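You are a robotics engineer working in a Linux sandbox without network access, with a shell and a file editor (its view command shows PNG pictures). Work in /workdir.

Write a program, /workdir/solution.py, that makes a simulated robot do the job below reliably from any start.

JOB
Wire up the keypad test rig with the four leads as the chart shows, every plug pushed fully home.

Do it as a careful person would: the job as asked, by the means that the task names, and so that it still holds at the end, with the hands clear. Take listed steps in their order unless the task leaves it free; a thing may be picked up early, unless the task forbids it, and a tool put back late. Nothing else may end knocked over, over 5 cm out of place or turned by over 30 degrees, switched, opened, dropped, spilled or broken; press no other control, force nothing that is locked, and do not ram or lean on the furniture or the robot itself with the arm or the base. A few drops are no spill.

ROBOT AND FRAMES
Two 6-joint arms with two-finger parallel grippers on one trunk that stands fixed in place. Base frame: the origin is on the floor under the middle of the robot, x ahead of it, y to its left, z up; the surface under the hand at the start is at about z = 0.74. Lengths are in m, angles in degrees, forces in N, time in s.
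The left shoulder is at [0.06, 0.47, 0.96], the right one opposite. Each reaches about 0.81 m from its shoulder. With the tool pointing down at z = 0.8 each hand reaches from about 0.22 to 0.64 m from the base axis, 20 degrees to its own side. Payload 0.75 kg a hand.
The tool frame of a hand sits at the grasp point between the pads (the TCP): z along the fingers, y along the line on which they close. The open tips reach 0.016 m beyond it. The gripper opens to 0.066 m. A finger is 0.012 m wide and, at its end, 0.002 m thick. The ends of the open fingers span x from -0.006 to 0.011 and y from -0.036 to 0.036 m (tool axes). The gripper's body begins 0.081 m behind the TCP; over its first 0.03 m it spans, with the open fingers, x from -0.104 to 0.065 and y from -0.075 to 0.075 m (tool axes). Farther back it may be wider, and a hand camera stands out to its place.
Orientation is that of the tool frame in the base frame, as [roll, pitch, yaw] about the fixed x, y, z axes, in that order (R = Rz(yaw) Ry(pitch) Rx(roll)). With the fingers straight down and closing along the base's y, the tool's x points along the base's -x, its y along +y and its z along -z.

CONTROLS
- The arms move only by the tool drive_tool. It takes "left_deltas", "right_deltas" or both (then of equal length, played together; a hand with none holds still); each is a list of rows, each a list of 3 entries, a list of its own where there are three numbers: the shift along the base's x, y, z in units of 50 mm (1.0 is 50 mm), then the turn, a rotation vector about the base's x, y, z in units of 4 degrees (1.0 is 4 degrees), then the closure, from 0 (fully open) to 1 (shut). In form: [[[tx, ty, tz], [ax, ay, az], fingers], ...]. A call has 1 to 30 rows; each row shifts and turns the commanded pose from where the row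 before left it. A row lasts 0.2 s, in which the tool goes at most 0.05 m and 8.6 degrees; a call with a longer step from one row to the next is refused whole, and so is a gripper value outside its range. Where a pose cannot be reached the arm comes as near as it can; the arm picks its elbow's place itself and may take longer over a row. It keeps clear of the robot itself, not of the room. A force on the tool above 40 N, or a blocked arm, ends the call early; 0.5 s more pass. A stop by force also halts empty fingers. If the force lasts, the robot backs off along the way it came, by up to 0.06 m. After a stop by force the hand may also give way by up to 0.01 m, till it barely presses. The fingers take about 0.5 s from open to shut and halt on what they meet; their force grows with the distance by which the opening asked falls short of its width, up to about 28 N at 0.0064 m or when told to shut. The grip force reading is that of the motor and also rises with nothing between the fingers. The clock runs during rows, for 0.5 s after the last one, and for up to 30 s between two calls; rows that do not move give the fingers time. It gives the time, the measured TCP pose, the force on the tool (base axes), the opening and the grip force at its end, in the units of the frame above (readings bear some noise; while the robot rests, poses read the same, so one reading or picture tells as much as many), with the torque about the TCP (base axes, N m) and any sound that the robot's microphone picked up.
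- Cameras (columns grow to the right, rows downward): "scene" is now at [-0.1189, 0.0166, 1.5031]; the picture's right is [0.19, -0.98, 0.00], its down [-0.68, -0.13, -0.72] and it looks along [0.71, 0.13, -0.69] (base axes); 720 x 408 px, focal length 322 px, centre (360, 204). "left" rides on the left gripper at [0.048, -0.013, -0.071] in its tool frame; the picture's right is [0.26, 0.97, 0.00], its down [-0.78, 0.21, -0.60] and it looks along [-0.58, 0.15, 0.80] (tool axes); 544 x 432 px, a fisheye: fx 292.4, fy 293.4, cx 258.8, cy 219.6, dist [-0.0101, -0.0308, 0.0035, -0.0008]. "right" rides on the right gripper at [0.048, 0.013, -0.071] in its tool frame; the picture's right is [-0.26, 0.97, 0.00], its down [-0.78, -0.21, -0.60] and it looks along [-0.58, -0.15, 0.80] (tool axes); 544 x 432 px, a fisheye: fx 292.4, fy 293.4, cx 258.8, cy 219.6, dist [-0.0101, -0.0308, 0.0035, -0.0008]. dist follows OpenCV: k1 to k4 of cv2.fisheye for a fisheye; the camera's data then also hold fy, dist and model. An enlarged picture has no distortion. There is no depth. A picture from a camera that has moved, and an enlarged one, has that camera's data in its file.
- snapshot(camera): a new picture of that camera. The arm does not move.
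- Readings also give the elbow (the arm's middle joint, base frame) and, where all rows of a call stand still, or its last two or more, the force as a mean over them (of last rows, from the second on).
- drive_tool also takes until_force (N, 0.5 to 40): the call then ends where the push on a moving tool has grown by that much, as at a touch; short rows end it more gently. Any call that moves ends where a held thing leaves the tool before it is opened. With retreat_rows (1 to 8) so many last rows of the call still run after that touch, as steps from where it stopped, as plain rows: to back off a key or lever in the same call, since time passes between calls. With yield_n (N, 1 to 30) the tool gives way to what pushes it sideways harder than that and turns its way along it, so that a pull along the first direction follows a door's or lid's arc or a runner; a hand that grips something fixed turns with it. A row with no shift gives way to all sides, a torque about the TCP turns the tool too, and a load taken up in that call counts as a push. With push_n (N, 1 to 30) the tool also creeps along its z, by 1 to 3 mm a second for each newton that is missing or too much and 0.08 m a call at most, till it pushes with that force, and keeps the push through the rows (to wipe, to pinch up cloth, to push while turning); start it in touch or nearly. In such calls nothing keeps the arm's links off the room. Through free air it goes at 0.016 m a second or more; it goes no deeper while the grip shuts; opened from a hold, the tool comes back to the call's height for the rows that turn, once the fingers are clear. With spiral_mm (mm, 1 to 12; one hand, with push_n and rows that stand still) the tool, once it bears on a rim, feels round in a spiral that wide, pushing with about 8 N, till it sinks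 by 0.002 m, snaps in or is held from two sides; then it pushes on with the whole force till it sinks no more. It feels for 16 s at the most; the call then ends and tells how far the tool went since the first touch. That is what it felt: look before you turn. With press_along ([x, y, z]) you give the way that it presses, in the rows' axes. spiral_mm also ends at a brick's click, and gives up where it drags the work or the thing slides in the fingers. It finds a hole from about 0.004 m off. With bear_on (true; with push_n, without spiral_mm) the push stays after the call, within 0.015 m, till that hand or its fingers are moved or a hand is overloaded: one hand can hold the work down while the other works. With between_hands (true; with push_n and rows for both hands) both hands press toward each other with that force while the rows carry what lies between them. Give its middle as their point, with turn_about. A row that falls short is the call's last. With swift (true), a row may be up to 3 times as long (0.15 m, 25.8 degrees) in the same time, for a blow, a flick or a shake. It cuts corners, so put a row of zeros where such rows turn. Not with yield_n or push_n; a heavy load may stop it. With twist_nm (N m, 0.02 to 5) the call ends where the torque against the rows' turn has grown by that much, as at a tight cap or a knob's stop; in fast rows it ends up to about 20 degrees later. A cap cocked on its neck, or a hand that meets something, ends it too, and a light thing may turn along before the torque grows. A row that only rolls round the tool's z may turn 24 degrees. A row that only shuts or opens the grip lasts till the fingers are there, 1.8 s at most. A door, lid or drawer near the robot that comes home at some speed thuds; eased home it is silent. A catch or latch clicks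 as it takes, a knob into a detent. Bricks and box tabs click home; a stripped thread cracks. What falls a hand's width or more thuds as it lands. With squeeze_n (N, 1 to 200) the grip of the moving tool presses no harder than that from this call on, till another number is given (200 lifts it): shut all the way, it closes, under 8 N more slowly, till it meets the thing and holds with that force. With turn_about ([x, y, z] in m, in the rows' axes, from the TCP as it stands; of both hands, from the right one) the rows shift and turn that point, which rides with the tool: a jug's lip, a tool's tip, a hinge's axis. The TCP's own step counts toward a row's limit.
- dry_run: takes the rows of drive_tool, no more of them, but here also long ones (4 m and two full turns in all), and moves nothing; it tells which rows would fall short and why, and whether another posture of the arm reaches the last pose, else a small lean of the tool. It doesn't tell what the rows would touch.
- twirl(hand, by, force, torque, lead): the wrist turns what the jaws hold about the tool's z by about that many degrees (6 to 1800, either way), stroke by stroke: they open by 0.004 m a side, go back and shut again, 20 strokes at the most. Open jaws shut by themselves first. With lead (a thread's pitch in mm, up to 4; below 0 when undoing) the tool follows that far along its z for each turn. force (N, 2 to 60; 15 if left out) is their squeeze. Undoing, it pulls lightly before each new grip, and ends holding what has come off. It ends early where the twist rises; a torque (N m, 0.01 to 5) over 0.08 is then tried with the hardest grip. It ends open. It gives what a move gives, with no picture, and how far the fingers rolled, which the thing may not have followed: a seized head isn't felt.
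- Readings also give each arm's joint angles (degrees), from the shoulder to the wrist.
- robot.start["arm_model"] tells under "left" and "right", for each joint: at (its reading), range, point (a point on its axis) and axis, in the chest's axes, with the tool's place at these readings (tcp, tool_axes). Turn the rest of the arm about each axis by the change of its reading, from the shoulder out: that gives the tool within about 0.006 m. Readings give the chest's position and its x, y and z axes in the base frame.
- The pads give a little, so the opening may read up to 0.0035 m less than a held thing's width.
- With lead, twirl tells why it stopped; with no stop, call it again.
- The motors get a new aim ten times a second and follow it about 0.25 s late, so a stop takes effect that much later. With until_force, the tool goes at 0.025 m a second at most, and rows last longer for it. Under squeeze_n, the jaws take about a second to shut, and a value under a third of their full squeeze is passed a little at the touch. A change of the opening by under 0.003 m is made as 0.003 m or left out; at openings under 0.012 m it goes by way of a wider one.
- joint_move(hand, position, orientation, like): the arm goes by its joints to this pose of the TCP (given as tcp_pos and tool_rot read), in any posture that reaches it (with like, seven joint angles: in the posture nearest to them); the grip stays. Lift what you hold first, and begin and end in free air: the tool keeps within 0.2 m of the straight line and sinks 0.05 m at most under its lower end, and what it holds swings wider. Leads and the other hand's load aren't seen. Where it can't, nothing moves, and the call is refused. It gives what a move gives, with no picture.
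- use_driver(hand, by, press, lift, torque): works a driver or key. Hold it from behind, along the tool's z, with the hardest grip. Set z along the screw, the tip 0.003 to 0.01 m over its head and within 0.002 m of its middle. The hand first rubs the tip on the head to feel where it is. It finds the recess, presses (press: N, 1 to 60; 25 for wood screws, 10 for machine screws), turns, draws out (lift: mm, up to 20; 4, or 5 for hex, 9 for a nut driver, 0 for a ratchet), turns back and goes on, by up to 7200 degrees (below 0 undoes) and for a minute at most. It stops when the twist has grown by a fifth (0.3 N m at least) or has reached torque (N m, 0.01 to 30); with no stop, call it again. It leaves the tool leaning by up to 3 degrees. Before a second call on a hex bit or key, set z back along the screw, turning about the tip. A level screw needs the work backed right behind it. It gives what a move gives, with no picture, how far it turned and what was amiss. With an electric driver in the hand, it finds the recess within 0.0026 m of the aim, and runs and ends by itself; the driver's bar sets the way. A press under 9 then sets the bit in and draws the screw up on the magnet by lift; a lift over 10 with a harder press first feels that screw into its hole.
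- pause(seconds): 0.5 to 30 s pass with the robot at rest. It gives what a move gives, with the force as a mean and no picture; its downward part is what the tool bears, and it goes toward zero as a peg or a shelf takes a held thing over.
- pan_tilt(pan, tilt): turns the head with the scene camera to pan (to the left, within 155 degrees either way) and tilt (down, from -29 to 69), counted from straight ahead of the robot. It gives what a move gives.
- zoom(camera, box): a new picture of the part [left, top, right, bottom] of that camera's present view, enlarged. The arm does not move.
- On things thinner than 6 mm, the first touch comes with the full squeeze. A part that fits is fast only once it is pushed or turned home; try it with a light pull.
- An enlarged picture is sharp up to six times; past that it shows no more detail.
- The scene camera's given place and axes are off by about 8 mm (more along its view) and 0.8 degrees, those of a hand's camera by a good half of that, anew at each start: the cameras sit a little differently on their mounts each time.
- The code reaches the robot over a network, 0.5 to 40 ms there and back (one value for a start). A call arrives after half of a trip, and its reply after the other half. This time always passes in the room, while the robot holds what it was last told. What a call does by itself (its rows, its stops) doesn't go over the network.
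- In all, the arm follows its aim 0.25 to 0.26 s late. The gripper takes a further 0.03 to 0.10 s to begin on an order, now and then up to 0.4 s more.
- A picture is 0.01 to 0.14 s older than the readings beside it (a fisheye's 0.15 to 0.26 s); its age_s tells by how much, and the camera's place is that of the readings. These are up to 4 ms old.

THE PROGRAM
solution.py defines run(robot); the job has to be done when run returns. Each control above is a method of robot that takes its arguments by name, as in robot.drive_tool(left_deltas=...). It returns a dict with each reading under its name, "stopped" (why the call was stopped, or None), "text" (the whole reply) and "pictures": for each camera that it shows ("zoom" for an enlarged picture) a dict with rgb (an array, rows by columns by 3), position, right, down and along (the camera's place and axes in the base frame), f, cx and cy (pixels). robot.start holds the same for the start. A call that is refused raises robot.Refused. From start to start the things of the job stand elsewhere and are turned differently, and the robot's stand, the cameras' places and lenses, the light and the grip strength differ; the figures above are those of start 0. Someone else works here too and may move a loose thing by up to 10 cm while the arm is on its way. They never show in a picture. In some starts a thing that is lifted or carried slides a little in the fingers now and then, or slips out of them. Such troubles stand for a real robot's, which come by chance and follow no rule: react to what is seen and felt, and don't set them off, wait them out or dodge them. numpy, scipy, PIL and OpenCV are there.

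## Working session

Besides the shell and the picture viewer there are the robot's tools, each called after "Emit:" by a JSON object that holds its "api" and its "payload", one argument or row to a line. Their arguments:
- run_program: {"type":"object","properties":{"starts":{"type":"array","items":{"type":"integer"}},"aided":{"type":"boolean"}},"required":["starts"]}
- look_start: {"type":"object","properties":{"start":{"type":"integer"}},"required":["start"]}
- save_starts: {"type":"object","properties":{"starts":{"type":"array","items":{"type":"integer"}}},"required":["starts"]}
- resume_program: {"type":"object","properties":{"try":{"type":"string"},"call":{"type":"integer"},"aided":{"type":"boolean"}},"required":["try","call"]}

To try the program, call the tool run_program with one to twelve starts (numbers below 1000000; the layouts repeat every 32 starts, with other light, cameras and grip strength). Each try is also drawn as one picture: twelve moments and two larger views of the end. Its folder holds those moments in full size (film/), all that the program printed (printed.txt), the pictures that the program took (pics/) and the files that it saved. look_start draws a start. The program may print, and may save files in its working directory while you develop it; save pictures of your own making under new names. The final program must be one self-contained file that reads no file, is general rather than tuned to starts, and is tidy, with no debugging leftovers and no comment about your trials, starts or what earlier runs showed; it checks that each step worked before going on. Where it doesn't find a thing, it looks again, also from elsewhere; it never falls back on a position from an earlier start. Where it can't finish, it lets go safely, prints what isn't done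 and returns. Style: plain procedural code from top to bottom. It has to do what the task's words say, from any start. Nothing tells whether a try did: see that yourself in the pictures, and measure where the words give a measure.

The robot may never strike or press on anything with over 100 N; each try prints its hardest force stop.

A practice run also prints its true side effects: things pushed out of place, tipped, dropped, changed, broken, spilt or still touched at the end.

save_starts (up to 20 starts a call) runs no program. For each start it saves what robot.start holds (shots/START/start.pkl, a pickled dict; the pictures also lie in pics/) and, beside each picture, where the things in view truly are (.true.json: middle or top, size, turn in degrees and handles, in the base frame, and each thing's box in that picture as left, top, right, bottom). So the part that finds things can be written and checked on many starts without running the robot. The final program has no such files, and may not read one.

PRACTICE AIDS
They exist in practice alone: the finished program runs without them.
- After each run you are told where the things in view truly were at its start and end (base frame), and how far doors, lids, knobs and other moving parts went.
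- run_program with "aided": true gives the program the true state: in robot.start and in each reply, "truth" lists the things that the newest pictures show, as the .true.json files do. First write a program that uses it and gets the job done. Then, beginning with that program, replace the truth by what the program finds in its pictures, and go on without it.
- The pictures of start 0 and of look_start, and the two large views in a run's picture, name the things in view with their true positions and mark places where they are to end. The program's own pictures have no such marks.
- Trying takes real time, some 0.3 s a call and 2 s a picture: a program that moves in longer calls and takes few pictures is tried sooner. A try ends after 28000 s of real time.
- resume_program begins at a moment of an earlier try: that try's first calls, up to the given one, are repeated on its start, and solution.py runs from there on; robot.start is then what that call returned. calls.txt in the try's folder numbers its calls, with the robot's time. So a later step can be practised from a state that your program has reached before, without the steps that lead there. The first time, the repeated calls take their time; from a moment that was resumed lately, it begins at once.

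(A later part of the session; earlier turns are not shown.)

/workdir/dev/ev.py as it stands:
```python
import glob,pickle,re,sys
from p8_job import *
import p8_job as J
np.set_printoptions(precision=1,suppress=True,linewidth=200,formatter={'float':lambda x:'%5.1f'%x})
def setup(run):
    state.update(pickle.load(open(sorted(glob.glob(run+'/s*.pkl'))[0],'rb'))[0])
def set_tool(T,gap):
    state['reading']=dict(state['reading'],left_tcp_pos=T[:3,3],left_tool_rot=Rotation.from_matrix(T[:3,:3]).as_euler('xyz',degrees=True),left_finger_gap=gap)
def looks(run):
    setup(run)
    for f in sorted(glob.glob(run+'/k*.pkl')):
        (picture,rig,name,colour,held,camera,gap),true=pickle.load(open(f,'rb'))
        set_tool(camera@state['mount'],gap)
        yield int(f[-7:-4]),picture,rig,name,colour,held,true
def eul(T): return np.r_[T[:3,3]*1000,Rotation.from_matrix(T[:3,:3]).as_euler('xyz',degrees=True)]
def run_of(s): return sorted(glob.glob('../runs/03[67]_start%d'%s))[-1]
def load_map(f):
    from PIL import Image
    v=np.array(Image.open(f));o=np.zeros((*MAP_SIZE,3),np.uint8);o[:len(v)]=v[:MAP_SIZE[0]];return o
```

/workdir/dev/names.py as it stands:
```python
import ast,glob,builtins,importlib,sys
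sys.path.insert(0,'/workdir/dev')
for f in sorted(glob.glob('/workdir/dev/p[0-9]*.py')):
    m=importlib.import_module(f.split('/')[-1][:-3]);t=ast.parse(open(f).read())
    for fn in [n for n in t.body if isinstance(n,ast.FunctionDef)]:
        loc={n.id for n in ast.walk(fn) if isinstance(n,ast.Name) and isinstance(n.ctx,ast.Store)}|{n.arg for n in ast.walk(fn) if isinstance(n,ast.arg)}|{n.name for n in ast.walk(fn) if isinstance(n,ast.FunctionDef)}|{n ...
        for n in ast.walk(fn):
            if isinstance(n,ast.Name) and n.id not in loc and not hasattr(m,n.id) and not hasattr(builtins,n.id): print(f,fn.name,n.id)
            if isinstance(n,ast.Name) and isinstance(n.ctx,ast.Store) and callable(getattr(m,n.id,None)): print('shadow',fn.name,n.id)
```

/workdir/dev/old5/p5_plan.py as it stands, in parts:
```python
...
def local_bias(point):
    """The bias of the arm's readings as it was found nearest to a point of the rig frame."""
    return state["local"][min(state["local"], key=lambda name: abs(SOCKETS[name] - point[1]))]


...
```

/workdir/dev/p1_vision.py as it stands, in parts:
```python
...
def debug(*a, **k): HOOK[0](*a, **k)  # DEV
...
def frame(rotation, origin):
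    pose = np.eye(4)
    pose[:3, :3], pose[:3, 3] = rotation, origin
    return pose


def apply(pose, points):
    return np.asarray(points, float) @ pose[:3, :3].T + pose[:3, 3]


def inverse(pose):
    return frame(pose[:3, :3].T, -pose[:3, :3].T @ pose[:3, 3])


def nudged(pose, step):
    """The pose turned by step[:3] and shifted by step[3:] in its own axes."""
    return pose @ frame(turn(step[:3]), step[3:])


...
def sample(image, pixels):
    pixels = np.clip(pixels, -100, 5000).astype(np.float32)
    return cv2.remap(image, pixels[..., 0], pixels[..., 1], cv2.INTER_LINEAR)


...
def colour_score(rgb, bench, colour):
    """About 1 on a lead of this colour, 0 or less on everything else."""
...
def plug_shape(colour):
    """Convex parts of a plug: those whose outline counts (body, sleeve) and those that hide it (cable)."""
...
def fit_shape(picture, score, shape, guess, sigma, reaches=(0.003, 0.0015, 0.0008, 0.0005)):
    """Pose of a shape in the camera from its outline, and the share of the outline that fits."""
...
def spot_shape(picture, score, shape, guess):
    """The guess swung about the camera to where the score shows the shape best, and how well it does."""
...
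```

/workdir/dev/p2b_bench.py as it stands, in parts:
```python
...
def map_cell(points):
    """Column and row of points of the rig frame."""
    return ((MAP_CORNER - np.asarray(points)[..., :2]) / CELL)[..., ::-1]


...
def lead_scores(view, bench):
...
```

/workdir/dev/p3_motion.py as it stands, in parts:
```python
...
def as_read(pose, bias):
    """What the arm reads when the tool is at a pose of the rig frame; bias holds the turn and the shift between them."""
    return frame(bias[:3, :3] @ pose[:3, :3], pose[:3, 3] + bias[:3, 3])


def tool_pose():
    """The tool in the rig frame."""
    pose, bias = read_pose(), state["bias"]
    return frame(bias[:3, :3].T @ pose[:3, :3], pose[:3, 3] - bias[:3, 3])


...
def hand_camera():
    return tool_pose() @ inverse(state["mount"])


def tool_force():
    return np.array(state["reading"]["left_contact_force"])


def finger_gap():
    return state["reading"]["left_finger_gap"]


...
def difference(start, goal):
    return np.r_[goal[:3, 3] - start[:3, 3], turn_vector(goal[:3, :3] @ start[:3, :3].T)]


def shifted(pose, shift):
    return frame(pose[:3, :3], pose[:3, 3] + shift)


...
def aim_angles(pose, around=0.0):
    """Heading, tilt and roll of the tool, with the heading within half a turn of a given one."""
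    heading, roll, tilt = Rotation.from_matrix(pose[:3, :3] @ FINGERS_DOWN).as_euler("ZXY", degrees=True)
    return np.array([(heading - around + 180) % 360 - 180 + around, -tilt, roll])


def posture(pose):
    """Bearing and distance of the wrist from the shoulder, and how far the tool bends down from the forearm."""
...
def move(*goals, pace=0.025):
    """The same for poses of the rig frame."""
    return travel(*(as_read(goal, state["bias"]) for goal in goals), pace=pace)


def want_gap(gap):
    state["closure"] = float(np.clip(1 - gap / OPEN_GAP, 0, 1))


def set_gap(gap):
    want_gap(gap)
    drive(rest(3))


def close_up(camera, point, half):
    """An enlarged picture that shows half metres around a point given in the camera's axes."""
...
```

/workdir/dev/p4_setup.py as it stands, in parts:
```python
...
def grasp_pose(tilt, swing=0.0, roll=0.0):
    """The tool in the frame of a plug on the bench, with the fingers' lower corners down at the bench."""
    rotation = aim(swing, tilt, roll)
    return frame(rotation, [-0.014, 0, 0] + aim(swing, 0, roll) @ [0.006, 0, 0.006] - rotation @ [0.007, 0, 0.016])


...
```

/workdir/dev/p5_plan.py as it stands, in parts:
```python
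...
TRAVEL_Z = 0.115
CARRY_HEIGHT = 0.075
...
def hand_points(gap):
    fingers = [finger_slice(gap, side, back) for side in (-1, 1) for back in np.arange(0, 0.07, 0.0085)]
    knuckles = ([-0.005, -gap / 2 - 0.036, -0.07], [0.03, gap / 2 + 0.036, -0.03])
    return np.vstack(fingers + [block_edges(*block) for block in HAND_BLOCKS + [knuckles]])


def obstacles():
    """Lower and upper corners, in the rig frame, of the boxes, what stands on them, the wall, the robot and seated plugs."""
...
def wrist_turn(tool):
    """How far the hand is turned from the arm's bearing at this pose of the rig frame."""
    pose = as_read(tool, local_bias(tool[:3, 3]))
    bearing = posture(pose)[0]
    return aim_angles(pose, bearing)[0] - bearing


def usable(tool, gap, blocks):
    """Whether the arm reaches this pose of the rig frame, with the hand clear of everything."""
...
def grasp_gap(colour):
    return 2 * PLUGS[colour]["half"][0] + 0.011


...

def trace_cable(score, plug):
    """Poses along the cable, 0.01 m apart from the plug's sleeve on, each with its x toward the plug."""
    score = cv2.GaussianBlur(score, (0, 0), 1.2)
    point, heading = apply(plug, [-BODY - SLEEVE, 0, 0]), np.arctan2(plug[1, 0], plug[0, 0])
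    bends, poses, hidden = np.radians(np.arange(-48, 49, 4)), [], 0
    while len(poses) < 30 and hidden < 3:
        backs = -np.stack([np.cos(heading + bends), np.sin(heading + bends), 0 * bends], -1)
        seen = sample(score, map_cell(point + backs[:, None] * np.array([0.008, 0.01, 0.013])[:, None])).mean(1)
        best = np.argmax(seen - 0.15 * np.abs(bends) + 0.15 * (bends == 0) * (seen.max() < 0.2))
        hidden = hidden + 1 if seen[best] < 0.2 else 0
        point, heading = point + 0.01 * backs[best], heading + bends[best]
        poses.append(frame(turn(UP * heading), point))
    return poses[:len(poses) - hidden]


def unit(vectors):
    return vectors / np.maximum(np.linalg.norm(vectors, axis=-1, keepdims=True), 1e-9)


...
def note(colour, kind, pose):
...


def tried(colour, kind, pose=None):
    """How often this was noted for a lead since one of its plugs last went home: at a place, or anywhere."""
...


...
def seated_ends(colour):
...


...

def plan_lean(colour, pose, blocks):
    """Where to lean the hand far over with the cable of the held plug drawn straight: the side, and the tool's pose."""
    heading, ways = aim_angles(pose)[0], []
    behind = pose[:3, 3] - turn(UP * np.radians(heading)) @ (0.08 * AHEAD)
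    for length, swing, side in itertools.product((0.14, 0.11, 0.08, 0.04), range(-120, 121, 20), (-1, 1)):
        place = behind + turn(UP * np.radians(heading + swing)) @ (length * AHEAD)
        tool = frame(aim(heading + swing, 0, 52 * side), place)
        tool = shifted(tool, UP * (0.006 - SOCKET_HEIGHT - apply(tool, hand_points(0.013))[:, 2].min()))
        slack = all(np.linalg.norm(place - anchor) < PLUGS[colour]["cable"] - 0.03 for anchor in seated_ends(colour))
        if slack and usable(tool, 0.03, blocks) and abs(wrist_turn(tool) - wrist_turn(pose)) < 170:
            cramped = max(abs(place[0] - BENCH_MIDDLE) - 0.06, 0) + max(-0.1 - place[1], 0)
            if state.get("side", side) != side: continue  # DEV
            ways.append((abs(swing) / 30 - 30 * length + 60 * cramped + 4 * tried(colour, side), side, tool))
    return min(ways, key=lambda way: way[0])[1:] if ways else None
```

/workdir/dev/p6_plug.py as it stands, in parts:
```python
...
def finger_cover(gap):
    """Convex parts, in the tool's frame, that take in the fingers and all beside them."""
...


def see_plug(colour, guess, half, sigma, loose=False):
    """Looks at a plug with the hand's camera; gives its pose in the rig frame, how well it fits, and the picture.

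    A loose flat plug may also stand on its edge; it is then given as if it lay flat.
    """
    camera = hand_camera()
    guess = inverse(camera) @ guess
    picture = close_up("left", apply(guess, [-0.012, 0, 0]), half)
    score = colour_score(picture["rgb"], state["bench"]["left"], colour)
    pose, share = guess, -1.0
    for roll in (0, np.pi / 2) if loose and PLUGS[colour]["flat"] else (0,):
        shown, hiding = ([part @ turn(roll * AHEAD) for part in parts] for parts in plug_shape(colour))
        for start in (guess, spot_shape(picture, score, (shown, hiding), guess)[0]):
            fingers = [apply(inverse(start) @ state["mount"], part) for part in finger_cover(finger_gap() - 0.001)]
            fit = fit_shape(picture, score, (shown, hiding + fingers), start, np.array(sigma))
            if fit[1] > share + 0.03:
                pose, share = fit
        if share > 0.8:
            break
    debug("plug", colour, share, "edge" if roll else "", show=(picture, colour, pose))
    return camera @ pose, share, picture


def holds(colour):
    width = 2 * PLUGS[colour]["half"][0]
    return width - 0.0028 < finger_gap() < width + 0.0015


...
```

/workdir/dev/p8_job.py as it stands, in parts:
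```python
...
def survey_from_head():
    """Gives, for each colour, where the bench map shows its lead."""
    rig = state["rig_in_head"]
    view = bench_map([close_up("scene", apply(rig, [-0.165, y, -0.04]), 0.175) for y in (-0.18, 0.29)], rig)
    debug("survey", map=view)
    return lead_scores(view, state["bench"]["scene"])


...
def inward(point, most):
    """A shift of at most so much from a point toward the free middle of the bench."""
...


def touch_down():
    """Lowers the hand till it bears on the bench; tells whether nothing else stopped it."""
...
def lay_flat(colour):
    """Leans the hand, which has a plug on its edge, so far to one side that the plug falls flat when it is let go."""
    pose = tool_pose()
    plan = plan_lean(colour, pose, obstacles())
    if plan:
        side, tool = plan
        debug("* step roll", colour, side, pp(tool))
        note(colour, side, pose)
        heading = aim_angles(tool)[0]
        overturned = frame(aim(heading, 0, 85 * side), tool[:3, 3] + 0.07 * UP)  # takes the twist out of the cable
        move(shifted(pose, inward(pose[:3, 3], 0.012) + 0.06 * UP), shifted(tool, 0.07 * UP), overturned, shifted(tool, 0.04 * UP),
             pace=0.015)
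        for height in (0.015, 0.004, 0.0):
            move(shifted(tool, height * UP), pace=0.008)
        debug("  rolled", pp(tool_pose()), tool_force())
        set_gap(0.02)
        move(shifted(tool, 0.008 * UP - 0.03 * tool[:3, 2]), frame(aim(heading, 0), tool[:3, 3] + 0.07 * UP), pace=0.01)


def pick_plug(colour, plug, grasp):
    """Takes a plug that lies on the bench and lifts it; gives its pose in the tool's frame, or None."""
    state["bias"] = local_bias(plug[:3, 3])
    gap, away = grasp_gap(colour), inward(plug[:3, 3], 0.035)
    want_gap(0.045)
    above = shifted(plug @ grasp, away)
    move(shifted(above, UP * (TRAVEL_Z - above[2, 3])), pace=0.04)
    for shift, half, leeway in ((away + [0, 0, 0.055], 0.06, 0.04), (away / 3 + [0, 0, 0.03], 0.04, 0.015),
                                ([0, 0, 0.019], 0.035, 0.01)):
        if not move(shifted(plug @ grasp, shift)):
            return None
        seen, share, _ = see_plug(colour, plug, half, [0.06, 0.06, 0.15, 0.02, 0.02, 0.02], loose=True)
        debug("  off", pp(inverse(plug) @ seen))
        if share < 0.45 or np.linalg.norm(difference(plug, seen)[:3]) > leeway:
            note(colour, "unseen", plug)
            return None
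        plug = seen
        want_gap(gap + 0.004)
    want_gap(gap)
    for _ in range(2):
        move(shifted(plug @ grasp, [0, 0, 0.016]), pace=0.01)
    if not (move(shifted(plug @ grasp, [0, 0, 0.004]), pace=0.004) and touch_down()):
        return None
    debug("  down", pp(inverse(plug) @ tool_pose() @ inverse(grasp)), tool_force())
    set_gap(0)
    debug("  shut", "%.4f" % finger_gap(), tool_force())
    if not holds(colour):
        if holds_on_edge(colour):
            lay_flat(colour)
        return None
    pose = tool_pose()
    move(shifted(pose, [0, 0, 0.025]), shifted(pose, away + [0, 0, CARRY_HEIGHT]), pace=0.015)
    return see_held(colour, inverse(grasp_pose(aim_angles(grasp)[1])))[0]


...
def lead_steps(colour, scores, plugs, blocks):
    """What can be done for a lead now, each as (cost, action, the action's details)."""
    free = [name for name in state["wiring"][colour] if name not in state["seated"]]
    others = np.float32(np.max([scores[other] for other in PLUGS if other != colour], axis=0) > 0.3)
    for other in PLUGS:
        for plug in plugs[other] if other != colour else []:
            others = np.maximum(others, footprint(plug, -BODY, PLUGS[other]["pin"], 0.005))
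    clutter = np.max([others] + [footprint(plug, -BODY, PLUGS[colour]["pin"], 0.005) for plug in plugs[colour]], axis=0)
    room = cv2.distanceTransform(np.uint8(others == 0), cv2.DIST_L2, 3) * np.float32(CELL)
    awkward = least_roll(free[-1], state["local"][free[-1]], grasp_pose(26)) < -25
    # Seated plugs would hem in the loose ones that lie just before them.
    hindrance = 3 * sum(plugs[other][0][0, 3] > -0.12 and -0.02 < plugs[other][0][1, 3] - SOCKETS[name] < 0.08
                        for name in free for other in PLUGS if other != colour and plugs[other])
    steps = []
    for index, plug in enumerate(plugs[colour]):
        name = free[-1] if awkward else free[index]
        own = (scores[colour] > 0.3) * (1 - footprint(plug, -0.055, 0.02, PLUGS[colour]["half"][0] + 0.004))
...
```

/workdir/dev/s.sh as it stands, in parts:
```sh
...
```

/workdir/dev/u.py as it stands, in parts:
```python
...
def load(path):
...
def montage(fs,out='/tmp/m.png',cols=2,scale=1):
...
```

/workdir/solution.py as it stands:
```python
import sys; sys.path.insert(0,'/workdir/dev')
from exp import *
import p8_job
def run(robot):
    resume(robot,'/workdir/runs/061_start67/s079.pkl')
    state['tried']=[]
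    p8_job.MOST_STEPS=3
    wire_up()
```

View /tmp/m.png

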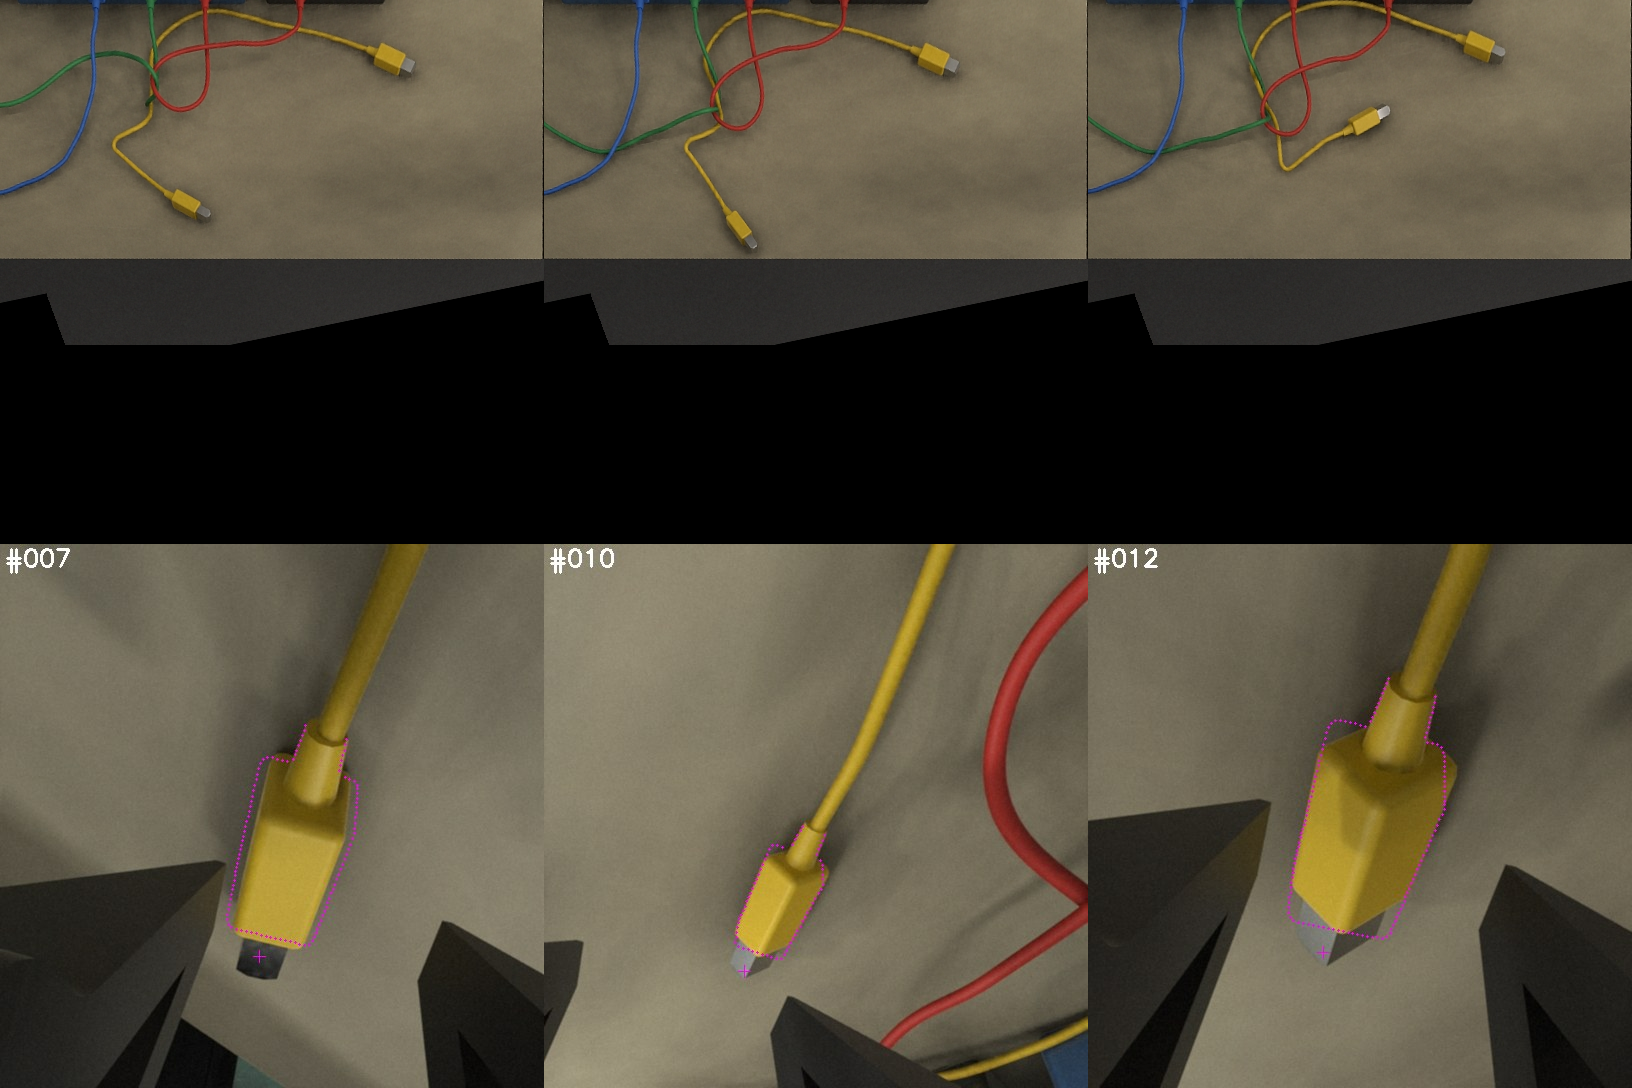

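```bash
cd /workdir/dev; python - <<'E'
s=open('/workdir/dev/p8_job.py').read()
s=s.replace('''        heading = aim_angles(tool)[0]
        overturned = frame(aim(heading, 0, 85 * side), tool[:3, 3] + 0.07 * UP)  # takes the twist out of the cable
        move(shifted(pose, inward(pose[:3, 3], 0.012) + 0.06 * UP), shifted(tool, 0.07 * UP), overturned, shifted(tool, 0.04 * UP),
             pace=0.015)
''','''        move(shifted(pose, inward(pose[:3, 3], 0.012) + 0.04 * UP), shifted(tool, 0.04 * UP), pace=0.015)
''')
s=s.replace('''        move(shifted(tool, 0.008 * UP - 0.03 * tool[:3, 2]), frame(aim(heading, 0), tool[:3, 3] + 0.07 * UP), pace=0.01)
''','''        upright = frame(aim(aim_angles(tool)[0], 0), tool[:3, 3] + 0.07 * UP)
        move(shifted(tool, 0.008 * UP - 0.03 * tool[:3, 2]), upright, pace=0.01)
''')
old=s[s.index('def pick_plug('):s.index('    set_gap(0)\n    debug("  shut"')]
new='''def pick_plug(colour, plug, grasp):
    """Takes a plug that lies on the bench and lifts it; gives its pose in the tool's frame, or None."""
    state["bias"] = local_bias(plug[:3, 3])
    gap, away, tool = grasp_gap(colour), inward(plug[:3, 3], 0.035), plug @ grasp
    want_gap(0.045)
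    move(shifted(tool, away + UP * (TRAVEL_Z - tool[2, 3])), pace=0.04)
    for shift, half, leeway in ((away + 0.055 * UP, 0.06, 0.04), (away / 3 + 0.03 * UP, 0.04, 0.015), (0.019 * UP, 0.035, 0.01)):
        if not move(shifted(tool, shift)):
            return None
        seen, share, _ = see_plug(colour, plug, half, [0.1, 0.06, 0.15, 0.02, 0.02, 0.02], (0, 90, 45, -45))
        debug("  off", pp(inverse(plug) @ seen))
        if share < 0.45 or np.linalg.norm(difference(plug, seen)[:3]) > leeway:
            note(colour, "unseen", plug)
            return None
        plug, tool = seen, suited_grasp(colour, seen, grasp)
        if tool is None:
            return None
        want_gap(gap + 0.004)
    want_gap(gap)
    for _ in range(2):
        move(shifted(tool, 0.016 * UP), pace=0.01)
    if not (move(shifted(tool, 0.004 * UP), pace=0.004) and touch_down()):
        return None
    debug("  down", pp(inverse(plug) @ tool_pose() @ inverse(grasp)), aim_angles(tool_pose()), tool_force())
'''
s=s.replace(old,new)
s=s.replace('''    move(shifted(pose, [0, 0, 0.025]), shifted(pose, away + [0, 0, CARRY_HEIGHT]), pace=0.015)''','''    move(shifted(pose, 0.025 * UP), shifted(pose, away + CARRY_HEIGHT * UP), pace=0.015)''')
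open('/workdir/dev/p8_job.py','w').write(s)

s=open('p6_plug.py').read()
old=s[s.index('def see_plug('):s.index('def holds(')]
new='''def see_plug(colour, guess, half, sigma, rolls=(0,)):
    """Looks at a plug with the hand's camera; gives its pose in the rig frame, how well it fits, and the picture."""
    camera = hand_camera()
    guess = inverse(camera) @ guess
    picture = close_up("left", apply(guess, [-0.012, 0, 0]), half)
    score = colour_score(picture["rgb"], state["bench"]["left"], colour)
    shown, hiding = plug_shape(colour)
    pose, share = guess, -1.0
    for roll in rolls:
        rolled = nudged(guess, [np.radians(roll), 0, 0, 0, 0, 0])
        for start in (rolled, spot_shape(picture, score, (shown, hiding), rolled)[0]):
            fingers = [apply(inverse(start) @ state["mount"], part) for part in finger_cover(finger_gap() - 0.001)]
            fit = fit_shape(picture, score, (shown, hiding + fingers), start, np.array(sigma))
            if fit[1] > share + (0.12 if roll and share > 0.5 else 0.03):
                pose, share = fit
        if share > 0.8 or not PLUGS[colour]["flat"]:
            break
    debug("plug", colour, share, "roll %d" % roll, show=(picture, colour, pose))
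    return camera @ pose, share, picture


'''
s=s.replace(old,new)
open('p6_plug.py','w').write(s)

s=open('p5_plan.py').read()
s=s.replace('''def trace_cable(''','''def suited_grasp(colour, plug, grasp):
    """The tool's pose for a planned grasp, leant to suit a flat plug that doesn't lie flat; None if it can't be."""
    swing, tilt, planned = aim_angles(grasp)
    roll = np.degrees(np.arctan2(plug[2, 1], plug[2, 2]))
    level, lean = nudged(plug, [-np.radians(roll), 0, 0, 0, 0, 0]), planned
    if PLUGS[colour]["flat"]:
        faces = (roll + 55) % 180 - 55
        faces -= 90 * (faces > 55)  # a plug that stands on its edge is taken by its broad sides
        lean = np.clip(np.clip(planned, faces - 16, faces + 16), -32, 32)
    tool = level @ grasp_pose(tilt, swing, lean)
    return tool if abs(lean - planned) < 8 or usable(tool, grasp_gap(colour), obstacles()) else None


def trace_cable(''')
open('p5_plan.py','w').write(s)
E
python names.py; cat > t.py <<'E'
from ev import *
import p6_plug
# re-fit saved bench looks with the roll hypotheses
def refit(f):
    p,colour,pose,bench,mount=pickle.load(open(f,'rb'))
    state.update(bench=bench,mount=mount,reading={'left_finger_gap':.031})
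    p6_plug.hand_camera=lambda:np.eye(4); p6_plug.close_up=lambda *a:p
    seen,share,_=see_plug(colour,pose,.04,[0.1, 0.06, 0.15, 0.02, 0.02, 0.02],(0,90,45,-45))
    return share,eul(inverse(pose)@seen)
for r,ks in (('064_start67',(2,3,4,10,11,12)),('063_start67',(10,11,12,18)),('062_start67',(6,7,8))):
    for k in ks: print(r,k,*refit('../runs/%s/d%03d.pkl'%(r,k)))
E
python t.py
```

```text
064_start67 2 0.9823529411764705 [ -0.1   0.0   0.0  89.9   0.5  -0.1]
064_start67 3 0.9943502824858758 [ -0.0  -0.0  -0.0  90.0   0.1  -0.0]
064_start67 4 0.995260663507109 [  0.0  -0.0  -0.0  90.0  -0.2  -0.0]
064_start67 10 0.9880952380952381 [ -0.1   1.1  -1.6 -48.3   3.2   1.6]
064_start67 11 1.0 [  0.8   1.5  -3.3 -49.4   2.6   1.8]
064_start67 12 1.0 [  1.8   1.7  -4.2 -47.1   1.2   1.5]
063_start67 10 0.994535519125683 [  1.2   1.1  -2.4 -52.9  -1.0   0.8]
063_start67 11 1.0 [  4.2  -0.1  -5.8 -62.3  -3.3   0.3]
063_start67 12 1.0 [  1.9  -0.0  -2.4 -69.2  -2.7   0.3]
063_start67 18 1.0 [  0.4   0.1  -0.3  -1.2  -0.8  -0.3]
062_start67 6 0.7433628318584071 [ -0.0  -0.0  -0.1  -0.1   0.7  -0.2]
062_start67 7 0.6266666666666667 [  0.1  -0.0  -0.1   0.3   0.0  -0.0]
062_start67 8 0.6308411214953271 [ -0.0   0.0   0.0   0.0   0.0  -0.0]
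```

```bash
cd /workdir/dev; sed -i 's/MOST_STEPS=3/MOST_STEPS=9/' ../solution.py
```

```text
(no output)
```

Emit:
{"api": "resume_program", "payload": {
  "try": "061_start67",
  "call": 432
}}

```text
start 67: the program ran to its end; ended at 965 s after 212 calls; force stops 0; side effects: none; picture: runs/065_start67/film.png
truly, at the start (base frame, m): red lead middle [0.402, 0.269, 0.743]; red plug middle [0.395, 0.45, 0.746], turned 5.0 degrees; red plug middle [0.414, 0.088, 0.746], turned -170.0 degrees; yellow lead middle [0.422, 0.134, 0.743]; yellow plug middle [0.436, 0.372, 0.746], turned -4.0 degrees; yellow plug middle [0.41, -0.104, 0.746], turned 177.0 degrees; green lead middle [0.375, 0.142, 0.743]; green plug middle [0.372, 0.381, 0.746], turned 1.0 degrees; green plug middle [0.378, -0.097, 0.746], turned -179.0 degrees; blue lead middle [0.262, 0.185, 0.742]; blue plug middle [0.261, 0.459, 0.746], turned 0.0 degrees; blue plug middle [0.263, -0.088, 0.746], turned -180.0 degrees
truly, at the end (base frame, m): red lead middle [0.389, 0.074, 0.764]; red plug middle [0.461, 0.087, 0.785], turned -90.0 degrees; red plug middle [0.46, -0.003, 0.785], turned 92.0 degrees; yellow lead middle [0.343, 0.086, 0.746]; yellow plug middle [0.23, 0.16, 0.749], turned -160.0 degrees; yellow plug middle [0.437, -0.069, 0.748], turned 155.0 degrees; green lead middle [0.363, 0.213, 0.759]; green plug middle [0.463, 0.337, 0.785], turned -90.0 degrees; green plug middle [0.463, 0.139, 0.785], turned -89.0 degrees; blue lead middle [0.342, 0.338, 0.755]; blue plug middle [0.462, 0.493, 0.785], turned -90.0 degrees; blue plug middle [0.462, 0.191, 0.785], turned -90.0 degrees; top frame middle [0.41, -0.342, 0.761], turned -90.0 degrees;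 green membrane middle [0.41, -0.43, 0.757], turned -90.0 degrees; parts rest middle [0.41, -0.43, 0.748], turned -90.0 degrees; blue dome sheet middle [0.41, -0.518, 0.759], turned -90.0 degrees
```

```bash
cd /workdir/dev; ./s.sh 065;  cut -c1-200 ../runs/065_start67/log.txt | grep -v "   push\|  at \|touch\|pull\|outs\|off " | head -60
```

```text
065_start67: y r X@646 y r X@694 y-tug y X@761 y X@776 y-tug y-tug X@853 y r X@915 y r X@957 | TRIG: -0.4, START: -0.3, LAMP: 0.1, 5 V: 0.0, A: -0.0, COLS: 0.3
 611.1 #001 survey call 436
 611.1    options yellow [(array([-210.17,  -67.43]), -120), (array([ -63.6 , -271.17]), -112)] 0 [(1.7, 'connect'), (11.6, 'tug')]
 611.1  * step yellow connect 1.68 [-210.17  -67.43] [ 0. 20.  0.] C [-229.55  283.45]
 620.4 #002 plug yellow 1.00 roll 90
 622.1 #003 plug yellow 0.95 roll 0
 623.4 #004 plug yellow 1.00 roll 0
 631.3    down [-1.27 -1.44  1.88] mm [-89.43   0.13   0.43] deg [-116.26   16.55   -0.26] [-1.5  2.7  7.1]
 632.6    shut 0.0120 [-4.   4.6  6.2]
 632.6  * step roll yellow -1 [-209.1  -72.7  -22.7] mm [-128.     0.    63.6] deg
 640.6    rolled [-209.57  -73.53  -21.84] mm [-128.07    0.24   63.77] deg [-2.9  4.4  4.4]
 645.7  * FAILED
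 653.9 #005 survey call 461
 653.9    options yellow [(array([-237.95,  -69.76]), -150), (array([ -63.65, -271.1 ]), -113)] 0 [(1.9, 'connect')]
 653.9  * step yellow connect 1.90 [-237.95  -69.76] [ 0. 20.  0.] C [-236.55  270.45]
 664.7 #006 plug yellow 0.97 roll 90
 666.4 #007 plug yellow 0.99 roll 0
 667.7 #008 plug yellow 1.00 roll 0
 675.6    down [ 1.15 -0.57  3.36] mm [-87.91  -0.35   0.13] deg [-144.67   16.94   -0.66] [-4.2  7.3  7.2]
 676.9    shut 0.0120 [-3.4  6.4  6.8]
 676.9  * step roll yellow 1 [-76.93 -86.31 -22.7 ] mm [128.     0.   135.41] deg
 688.6    rolled [-78.07 -86.83 -23.14] mm [128.05   0.14 135.26] deg [-2.7  2.8  4.2]
 694.4  * FAILED
 701.0 #009 survey call 488
 701.0    options yellow [(array([ -72. , -101.4]), -20), (array([ -63.47, -271.14]), -112)] 0 [(13.1, 'connect'), (4.9, 'tug')]
 701.0  * step yellow tug 4.87 [-143.02  -69.62] [ 0. 22.  0.] 0.02 [-160.61 -161.21]
 707.6 #010   cable 25
 709.0 #011   cable 25
 715.6 #012   cable 23
 715.6    aside -5.18 [-24.35  21.89   0.32] [-132.47  -49.83  -23.54] [-5.1  5.5  9.3]
 723.7 #013   cable 25
 723.7    aside 26.58 [-13.35  22.85  -0.48] [-127.37  -48.23  -22.94] [-4.9  5.6  8.2]
 731.8 #014   cable 25
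 731.8    aside -0.16 [-25.16  22.23   0.13] [-136.27  -74.53  -26.34] [-6.1 10.2 12.5]
 736.1    preload [-136.47  -76.13  -26.14] [-6.2  9.1 13.2]
 737.4    cable gap 0.0022 [-136.77  -76.73  -26.44] [-5.8  7.2 14.2]
 743.0    carried 0.0024
 754.5 #015 survey call 523
 754.5    options yellow [(array([-117.43, -126.44]), 20), (array([ -58.66, -266.62]), -100)] 0 [(1.9, 'connect'), (9.4, 'connect'), (13.6, 'tug')]
 754.5  * step yellow connect 1.86 [-117.43 -126.44] [ 0. 20.  0.] C [-202.05  406.53]
 761.4 #016 plug yellow 1.00 roll -45
 761.4  * FAILED
 769.1 #017 survey call 532
 769.1    options yellow [(array([-117.45, -126.45]), 20), (array([ -58.65, -266.62]), -100)] 0 [(5.9, 'connect'), (6.6, 'tug'), (9.6, 'connect'), (13.6, 'tug')]
 769.1  * step yellow connect 5.86 [-117.45 -126.45] [ 0. 20.  0.] C [-202.05  406.53]
 776.1 #018 plug yellow 1.00 roll -45
 776.1  * FAILED
 783.6 #019 survey call 541
 783.6    options yellow [(array([-117.43, -126.46]), 20), (array([ -58.65, -266.62]), -100)] 0 [(9.9, 'connect'), (6.6, 'tug'), (9.9, 'connect'), (13.6, 'tug')]
 783.6  * step yellow tug 6.62 [-172.37 -144.97] [ 0. 22.  0.] 0.02 [-141.31 -160.37]
 790.5 #020   cable 25
 791.9 #021   cable 25
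 798.3 #022   cable 25
 798.3    aside -2.75 [12.44 22.07  0.24] [-175.34 -143.41  -29.91] [-0.7  0.1  9. ]
 802.4    preload [-175.54 -143.51  -30.11] [-1.4  1.9 14.7]
 803.7    cable gap 0.0022 [-175.74 -143.21  -30.11] [-3.1  6.8 16. ]
 806.4    carried 0.0022
 817.5 #023 survey call 564
 817.5    options yellow [(array([ -98.03, -133.47]), 16), (array([ -58.6, -266.5]), -100)] 0 [(9.9, 'connect'), (12.6, 'tug'), (9.6, 'connect'), (15.6, 'tug')]
 823.4 #024 hand survey call 566
 831.9 #025 hand survey call 569
```

```bash
cd /workdir/dev; cut -c1-200 ../runs/065_start67/log.txt | grep -v "   push\|  at \|touch\|pull\|outs" | awk '$1>760' | head -70;  python -c "
from u import *
r='../runs/065_start67/'
import glob
fs=[f for f in sorted(glob.glob(r+'m*.png'))]
print(fs)
a=[np.array(Image.open(f))[:280,300:944] for f in fs]
montage(a,cols=3,scale=.9)
"
```

```text
 761.4 #016 plug yellow 1.00 roll -45
 761.4    off [-2.51  0.73 -1.1 ] mm [-48.6   -0.5    0.06] deg
 761.4  * FAILED
 769.1 #017 survey call 532
 769.1    options yellow [(array([-117.45, -126.45]), 20), (array([ -58.65, -266.62]), -100)] 0 [(5.9, 'connect'), (6.6, 'tug'), (9.6, 'connect'), (13.6, 'tug')]
 769.1  * step yellow connect 5.86 [-117.45 -126.45] [ 0. 20.  0.] C [-202.05  406.53]
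 776.1 #018 plug yellow 1.00 roll -45
 776.1    off [-3.04  0.98 -2.06] mm [-48.65  -0.41   0.05] deg
 776.1  * FAILED
 783.6 #019 survey call 541
 783.6    options yellow [(array([-117.43, -126.46]), 20), (array([ -58.65, -266.62]), -100)] 0 [(9.9, 'connect'), (6.6, 'tug'), (9.9, 'connect'), (13.6, 'tug')]
 783.6  * step yellow tug 6.62 [-172.37 -144.97] [ 0. 22.  0.] 0.02 [-141.31 -160.37]
 790.5 #020   cable 25
 791.9 #021   cable 25
 798.3 #022   cable 25
 798.3    aside -2.75 [12.44 22.07  0.24] [-175.34 -143.41  -29.91] [-0.7  0.1  9. ]
 802.4    preload [-175.54 -143.51  -30.11] [-1.4  1.9 14.7]
 803.7    cable gap 0.0022 [-175.74 -143.21  -30.11] [-3.1  6.8 16. ]
 806.4    carried 0.0022
 817.5 #023 survey call 564
 817.5    options yellow [(array([ -98.03, -133.47]), 16), (array([ -58.6, -266.5]), -100)] 0 [(9.9, 'connect'), (12.6, 'tug'), (9.6, 'connect'), (15.6, 'tug')]
 823.4 #024 hand survey call 566
 831.9 #025 hand survey call 569
 831.9    options yellow [(array([ -90.6 , -117.64]), 17), (array([ -48.63, -241.  ]), -100)] 0 [(11.4, 'connect'), (8.6, 'tug'), (21.3, 'tug')]
 831.9  * step yellow tug 8.62 [-146.28 -133.8 ] [ 0. 22.  0.] 0.02 [-160.85  -98.94]
 840.1 #026   cable 25
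 841.5 #027   cable 25
 847.9 #028   cable 25
 847.9    aside -1.20 [12.82 22.11 -0.05] [-145.74 -147.21  -29.41] [-6.1 13.4  9. ]
 851.9    preload [-145.54 -147.11  -29.91] [-6.1 14.5 17.5]
 853.2    cable gap 0.0048 [-145.24 -147.51  -29.91] [-6.6 14.3 16. ]
 853.2  * FAILED
 860.5 #029 survey call 589
 860.5    options yellow [(array([ -97.75, -134.51]), 16), (array([ -58.58, -266.51]), -100)] 0 [(9.9, 'connect'), (14.7, 'tug'), (17.6, 'tug')]
 866.3 #030 hand survey call 591
 874.8 #031 hand survey call 594
 874.8    options yellow [(array([ -90.29, -118.91]), 17), (array([ -48.69, -241.68]), -100)] 0 [(11.4, 'connect'), (14.6, 'tug'), (23.3, 'tug')]
 880.0 #032 hand survey call 596
 880.0    options yellow [(array([ -98.07, -122.37]), 18)] 0 [(21.5, 'connect'), (14.7, 'tug')]
 880.0  * step yellow connect 9.94 [ -97.75 -134.51] [ 0. 20.  0.] C [-201.62  405.23]
 885.3 #033 plug yellow 1.00 roll -45
 885.3    off [-1.84  0.73 -2.34] mm [-62.17   1.08   1.23] deg
 887.7 #034 plug yellow 1.00 roll 0
 887.7    off [ 0.75 -0.46  0.17] mm [-1.27 -1.12 -2.22] deg
 889.0 #035 plug yellow 1.00 roll 0
 889.0    off [-0.46 -0.19 -0.49] mm [-0.08  0.25  0.19] deg
 897.0    down [ 0.78  0.51 -0.94] mm [73.89 -0.19 -0.19] deg [17.28 21.41 10.35] [-6.5 11.5  9.2]
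 898.3    shut 0.0120 [-6.8 12.4  7.2]
 898.3  * step roll yellow 1 [-210.15  -28.33  -22.7 ] mm [128.     0.   -82.58] deg
 909.1    rolled [-211.94  -27.31  -24.91] mm [127.86   0.38 -82.56] deg [-7.2  5.5  5.4]
 914.6  * FAILED
 922.4 #036 survey call 621
 922.4    options yellow [(array([-219.36,  -23.15]), 92), (array([ -54.26, -251.37]), -95)] 0 [(4.0, 'connect'), (17.3, 'tug')]
 922.4  * step yellow connect 3.97 [-219.36  -23.15] [ 8. 20. 16.] C [-216.86  419.71]
 931.3 #037 plug yellow 0.99 roll 90
 931.3    off [ 3.71 -3.9  -6.67] mm [90.13 -2.62  2.94] deg
 933.0 #038 plug yellow 1.00 roll 0
 933.0    off [-1.6   0.96 -1.33] mm [ 0.39  0.14 -0.24] deg
 934.3 #039 plug yellow 1.00 roll 0
 934.3    off [-0.24  0.82 -0.36] mm [ 0.39 -0.13  0.18] deg
 942.1    down [ 0.09  3.18 -1.1 ] mm [-91.11   0.24   0.26] deg [103.87  22.87  15.39] [-4.6  7.8  9.3]
 943.5    shut 0.0118 [-0.9  1.5  8.5]
 943.5  * step roll yellow 1 [-227.01   17.2   -22.7 ] mm [128.     0.   -76.02] deg
 951.5    rolled [-225.42   16.78  -22.59] mm [128.42  -0.29 -75.96] deg [-2.9  3.1  4. ]
 956.7  * FAILED
['../runs/065_start67/m001.png', '../runs/065_start67/m005.png', '../runs/065_start67/m009.png', '../runs/065_start67/m015.png', '../runs/065_start67/m017.png', '../runs/065_start67/m019.png', '../runs/065_start67/m023.png', '../runs/065_start67/m024.png', '../runs/065_start67/m025.png', '../runs/065_start67/m029.png', '../runs/065_start67/m030.png', '../runs/065_start67/m031.png', '../runs/065_start67/m032.png', '../runs/065_start67/m036.png']
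```

View /tmp/m.png

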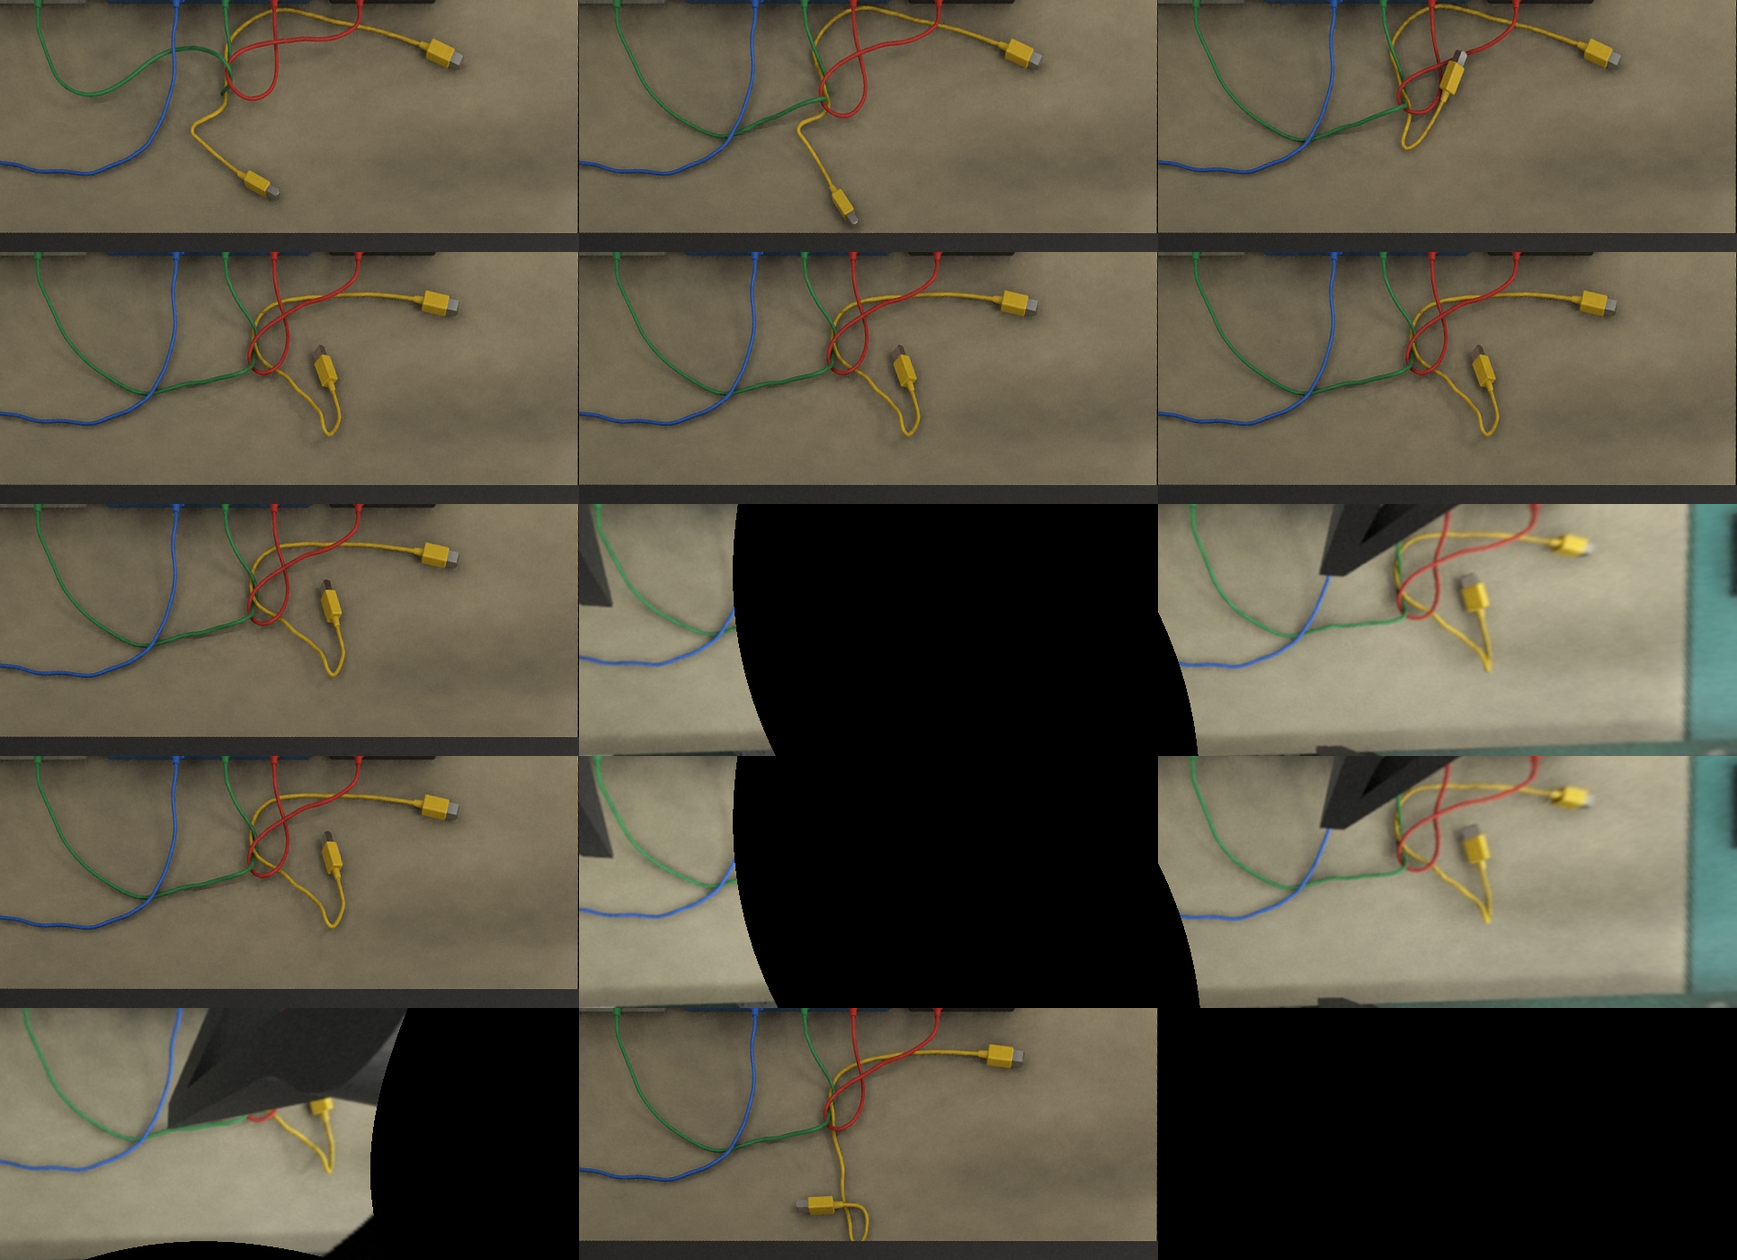

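```bash
cd /workdir/dev; python - <<'E'
s=open('p5_plan.py').read()
old=s[s.index('def plan_lean('):]
new='''def plan_lean(colour, pose, blocks):
    """A clear place where the hand can lean far over with a plug and then take it leaning the other way: side, tool pose."""
    ways = []
    for x, y, swing, side in itertools.product(np.arange(-0.2, -0.11, 0.02), np.arange(-0.04, 0.33, 0.03), (0, 25, -25), (-1, 1)):
        place = np.array([x, y, 0.007 - SOCKET_HEIGHT])
        if any(np.linalg.norm(place - anchor) > PLUGS[colour]["cable"] - 0.05 for anchor in seated_ends(colour)):
            continue
        heading = posture(as_read(frame(FINGERS_DOWN, place), local_bias(place)))[0] + swing
        tool = frame(aim(heading, 0, 52 * side), place)
        tool = shifted(tool, UP * (0.006 - SOCKET_HEIGHT - apply(tool, hand_points(0.013))[:, 2].min()))
        if usable(tool, 0.03, blocks) and usable(frame(aim(heading, 22, -30 * side), place), 0.03, blocks):
            room = min(sample(state["room"], map_cell(place)[None, None])[0, 0], 0.035)
            turning = abs(wrist_turn(tool) - wrist_turn(pose))
            ways.append((10 * np.linalg.norm(place - pose[:3, 3]) - 200 * room + turning / 60 + 2 * tried(colour, side), side, tool))
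    return min(ways, key=lambda way: way[0])[1:] if ways else None
'''
s=s.replace(old,new)
s=s.replace('''def unit(vectors):''','''def clearance(mask):
    """For each cell of the bench map, the distance to what a mask covers."""
    return cv2.distanceTransform(np.uint8(mask == 0), cv2.DIST_L2, 3) * np.float32(CELL)


def unit(vectors):''')
open('p5_plan.py','w').write(s)
s=open('p8_job.py').read()
s=s.replace("room = cv2.distanceTransform(np.uint8(others == 0), cv2.DIST_L2, 3) * np.float32(CELL)","room = clearance(others)")
s=s.replace('''    debug("survey", map=view)
    return lead_scores(view, state["bench"]["scene"])
''','''    scores = lead_scores(view, state["bench"]["scene"])
    state["room"] = clearance(np.max(list(scores.values()), axis=0) > 0.3)
    debug("survey", map=view)
    return scores
''')
s=s.replace('''        move(shifted(pose, inward(pose[:3, 3], 0.012) + 0.04 * UP), shifted(tool, 0.04 * UP), pace=0.015)
        for height in (0.015, 0.004, 0.0):
            move(shifted(tool, height * UP), pace=0.008)
''','''        # The plug goes the last stretch tip first, so that its cable trails straight behind it.
        move(shifted(pose, inward(pose[:3, 3], 0.012) + 0.06 * UP), shifted(tool, 0.06 * UP + 0.03 * tool[:3, 0]), pace=0.015)
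        for height in (0.015, 0.004, 0.0):
            move(shifted(tool, height * (UP + tool[:3, 0])), pace=0.008)
''')
open('p8_job.py','w').write(s)
E
cat > t.py <<'E'
from ev import *
state.update(pickle.load(open('../runs/061_start67/s079.pkl','rb'))[0]);state['tried']=[]
sc=lead_scores(load_map('../runs/061_start67/m079.png'),state['bench']['scene']);state["room"] = clearance(np.max(list(sc.values()), axis=0) > 0.3)
import time
for tr in ([],[('yellow',1,np.zeros(3))]*2,[('yellow',-1,np.zeros(3))]*2):
  state['tried']=tr
  for x,y,h in ((-.195,-.046,-120),(-.14,.26,-70),(-.2,.3,90)):
    t=time.time();p=plan_lean('yellow',frame(aim(h,20),[x,y,-.03]),obstacles())
    print(x,y,h,p and (p[1][:3,3]*1000,aim_angles(p[1])),'%.1f'%(time.time()-t))
E
python t.py
```

```text
-0.195 -0.046 -120 (array([-140.0, 110.0, -22.7]), array([-10.6,  -0.0, -52.0])) 0.3
-0.14 0.26 -70 (array([-120.0, 260.0, -22.7]), array([ 17.4,   0.0, -52.0])) 0.3
-0.2 0.3 90 (array([-120.0, 260.0, -22.7]), array([-32.6,  -0.0,  52.0])) 0.3
-0.195 -0.046 -120 (array([-140.0, 110.0, -22.7]), array([-10.6,  -0.0, -52.0])) 0.3
-0.14 0.26 -70 (array([-120.0, 260.0, -22.7]), array([ 17.4,   0.0, -52.0])) 0.3
-0.2 0.3 90 (array([-120.0, 260.0, -22.7]), array([ 17.4,   0.0, -52.0])) 0.3
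-0.195 -0.046 -120 (array([-120.0, 230.0, -22.7]), array([-38.5,  -0.0,  52.0])) 0.3
-0.14 0.26 -70 (array([-120.0, 260.0, -22.7]), array([-32.6,  -0.0,  52.0])) 0.3
-0.2 0.3 90 (array([-120.0, 260.0, -22.7]), array([-32.6,  -0.0,  52.0])) 0.3
```

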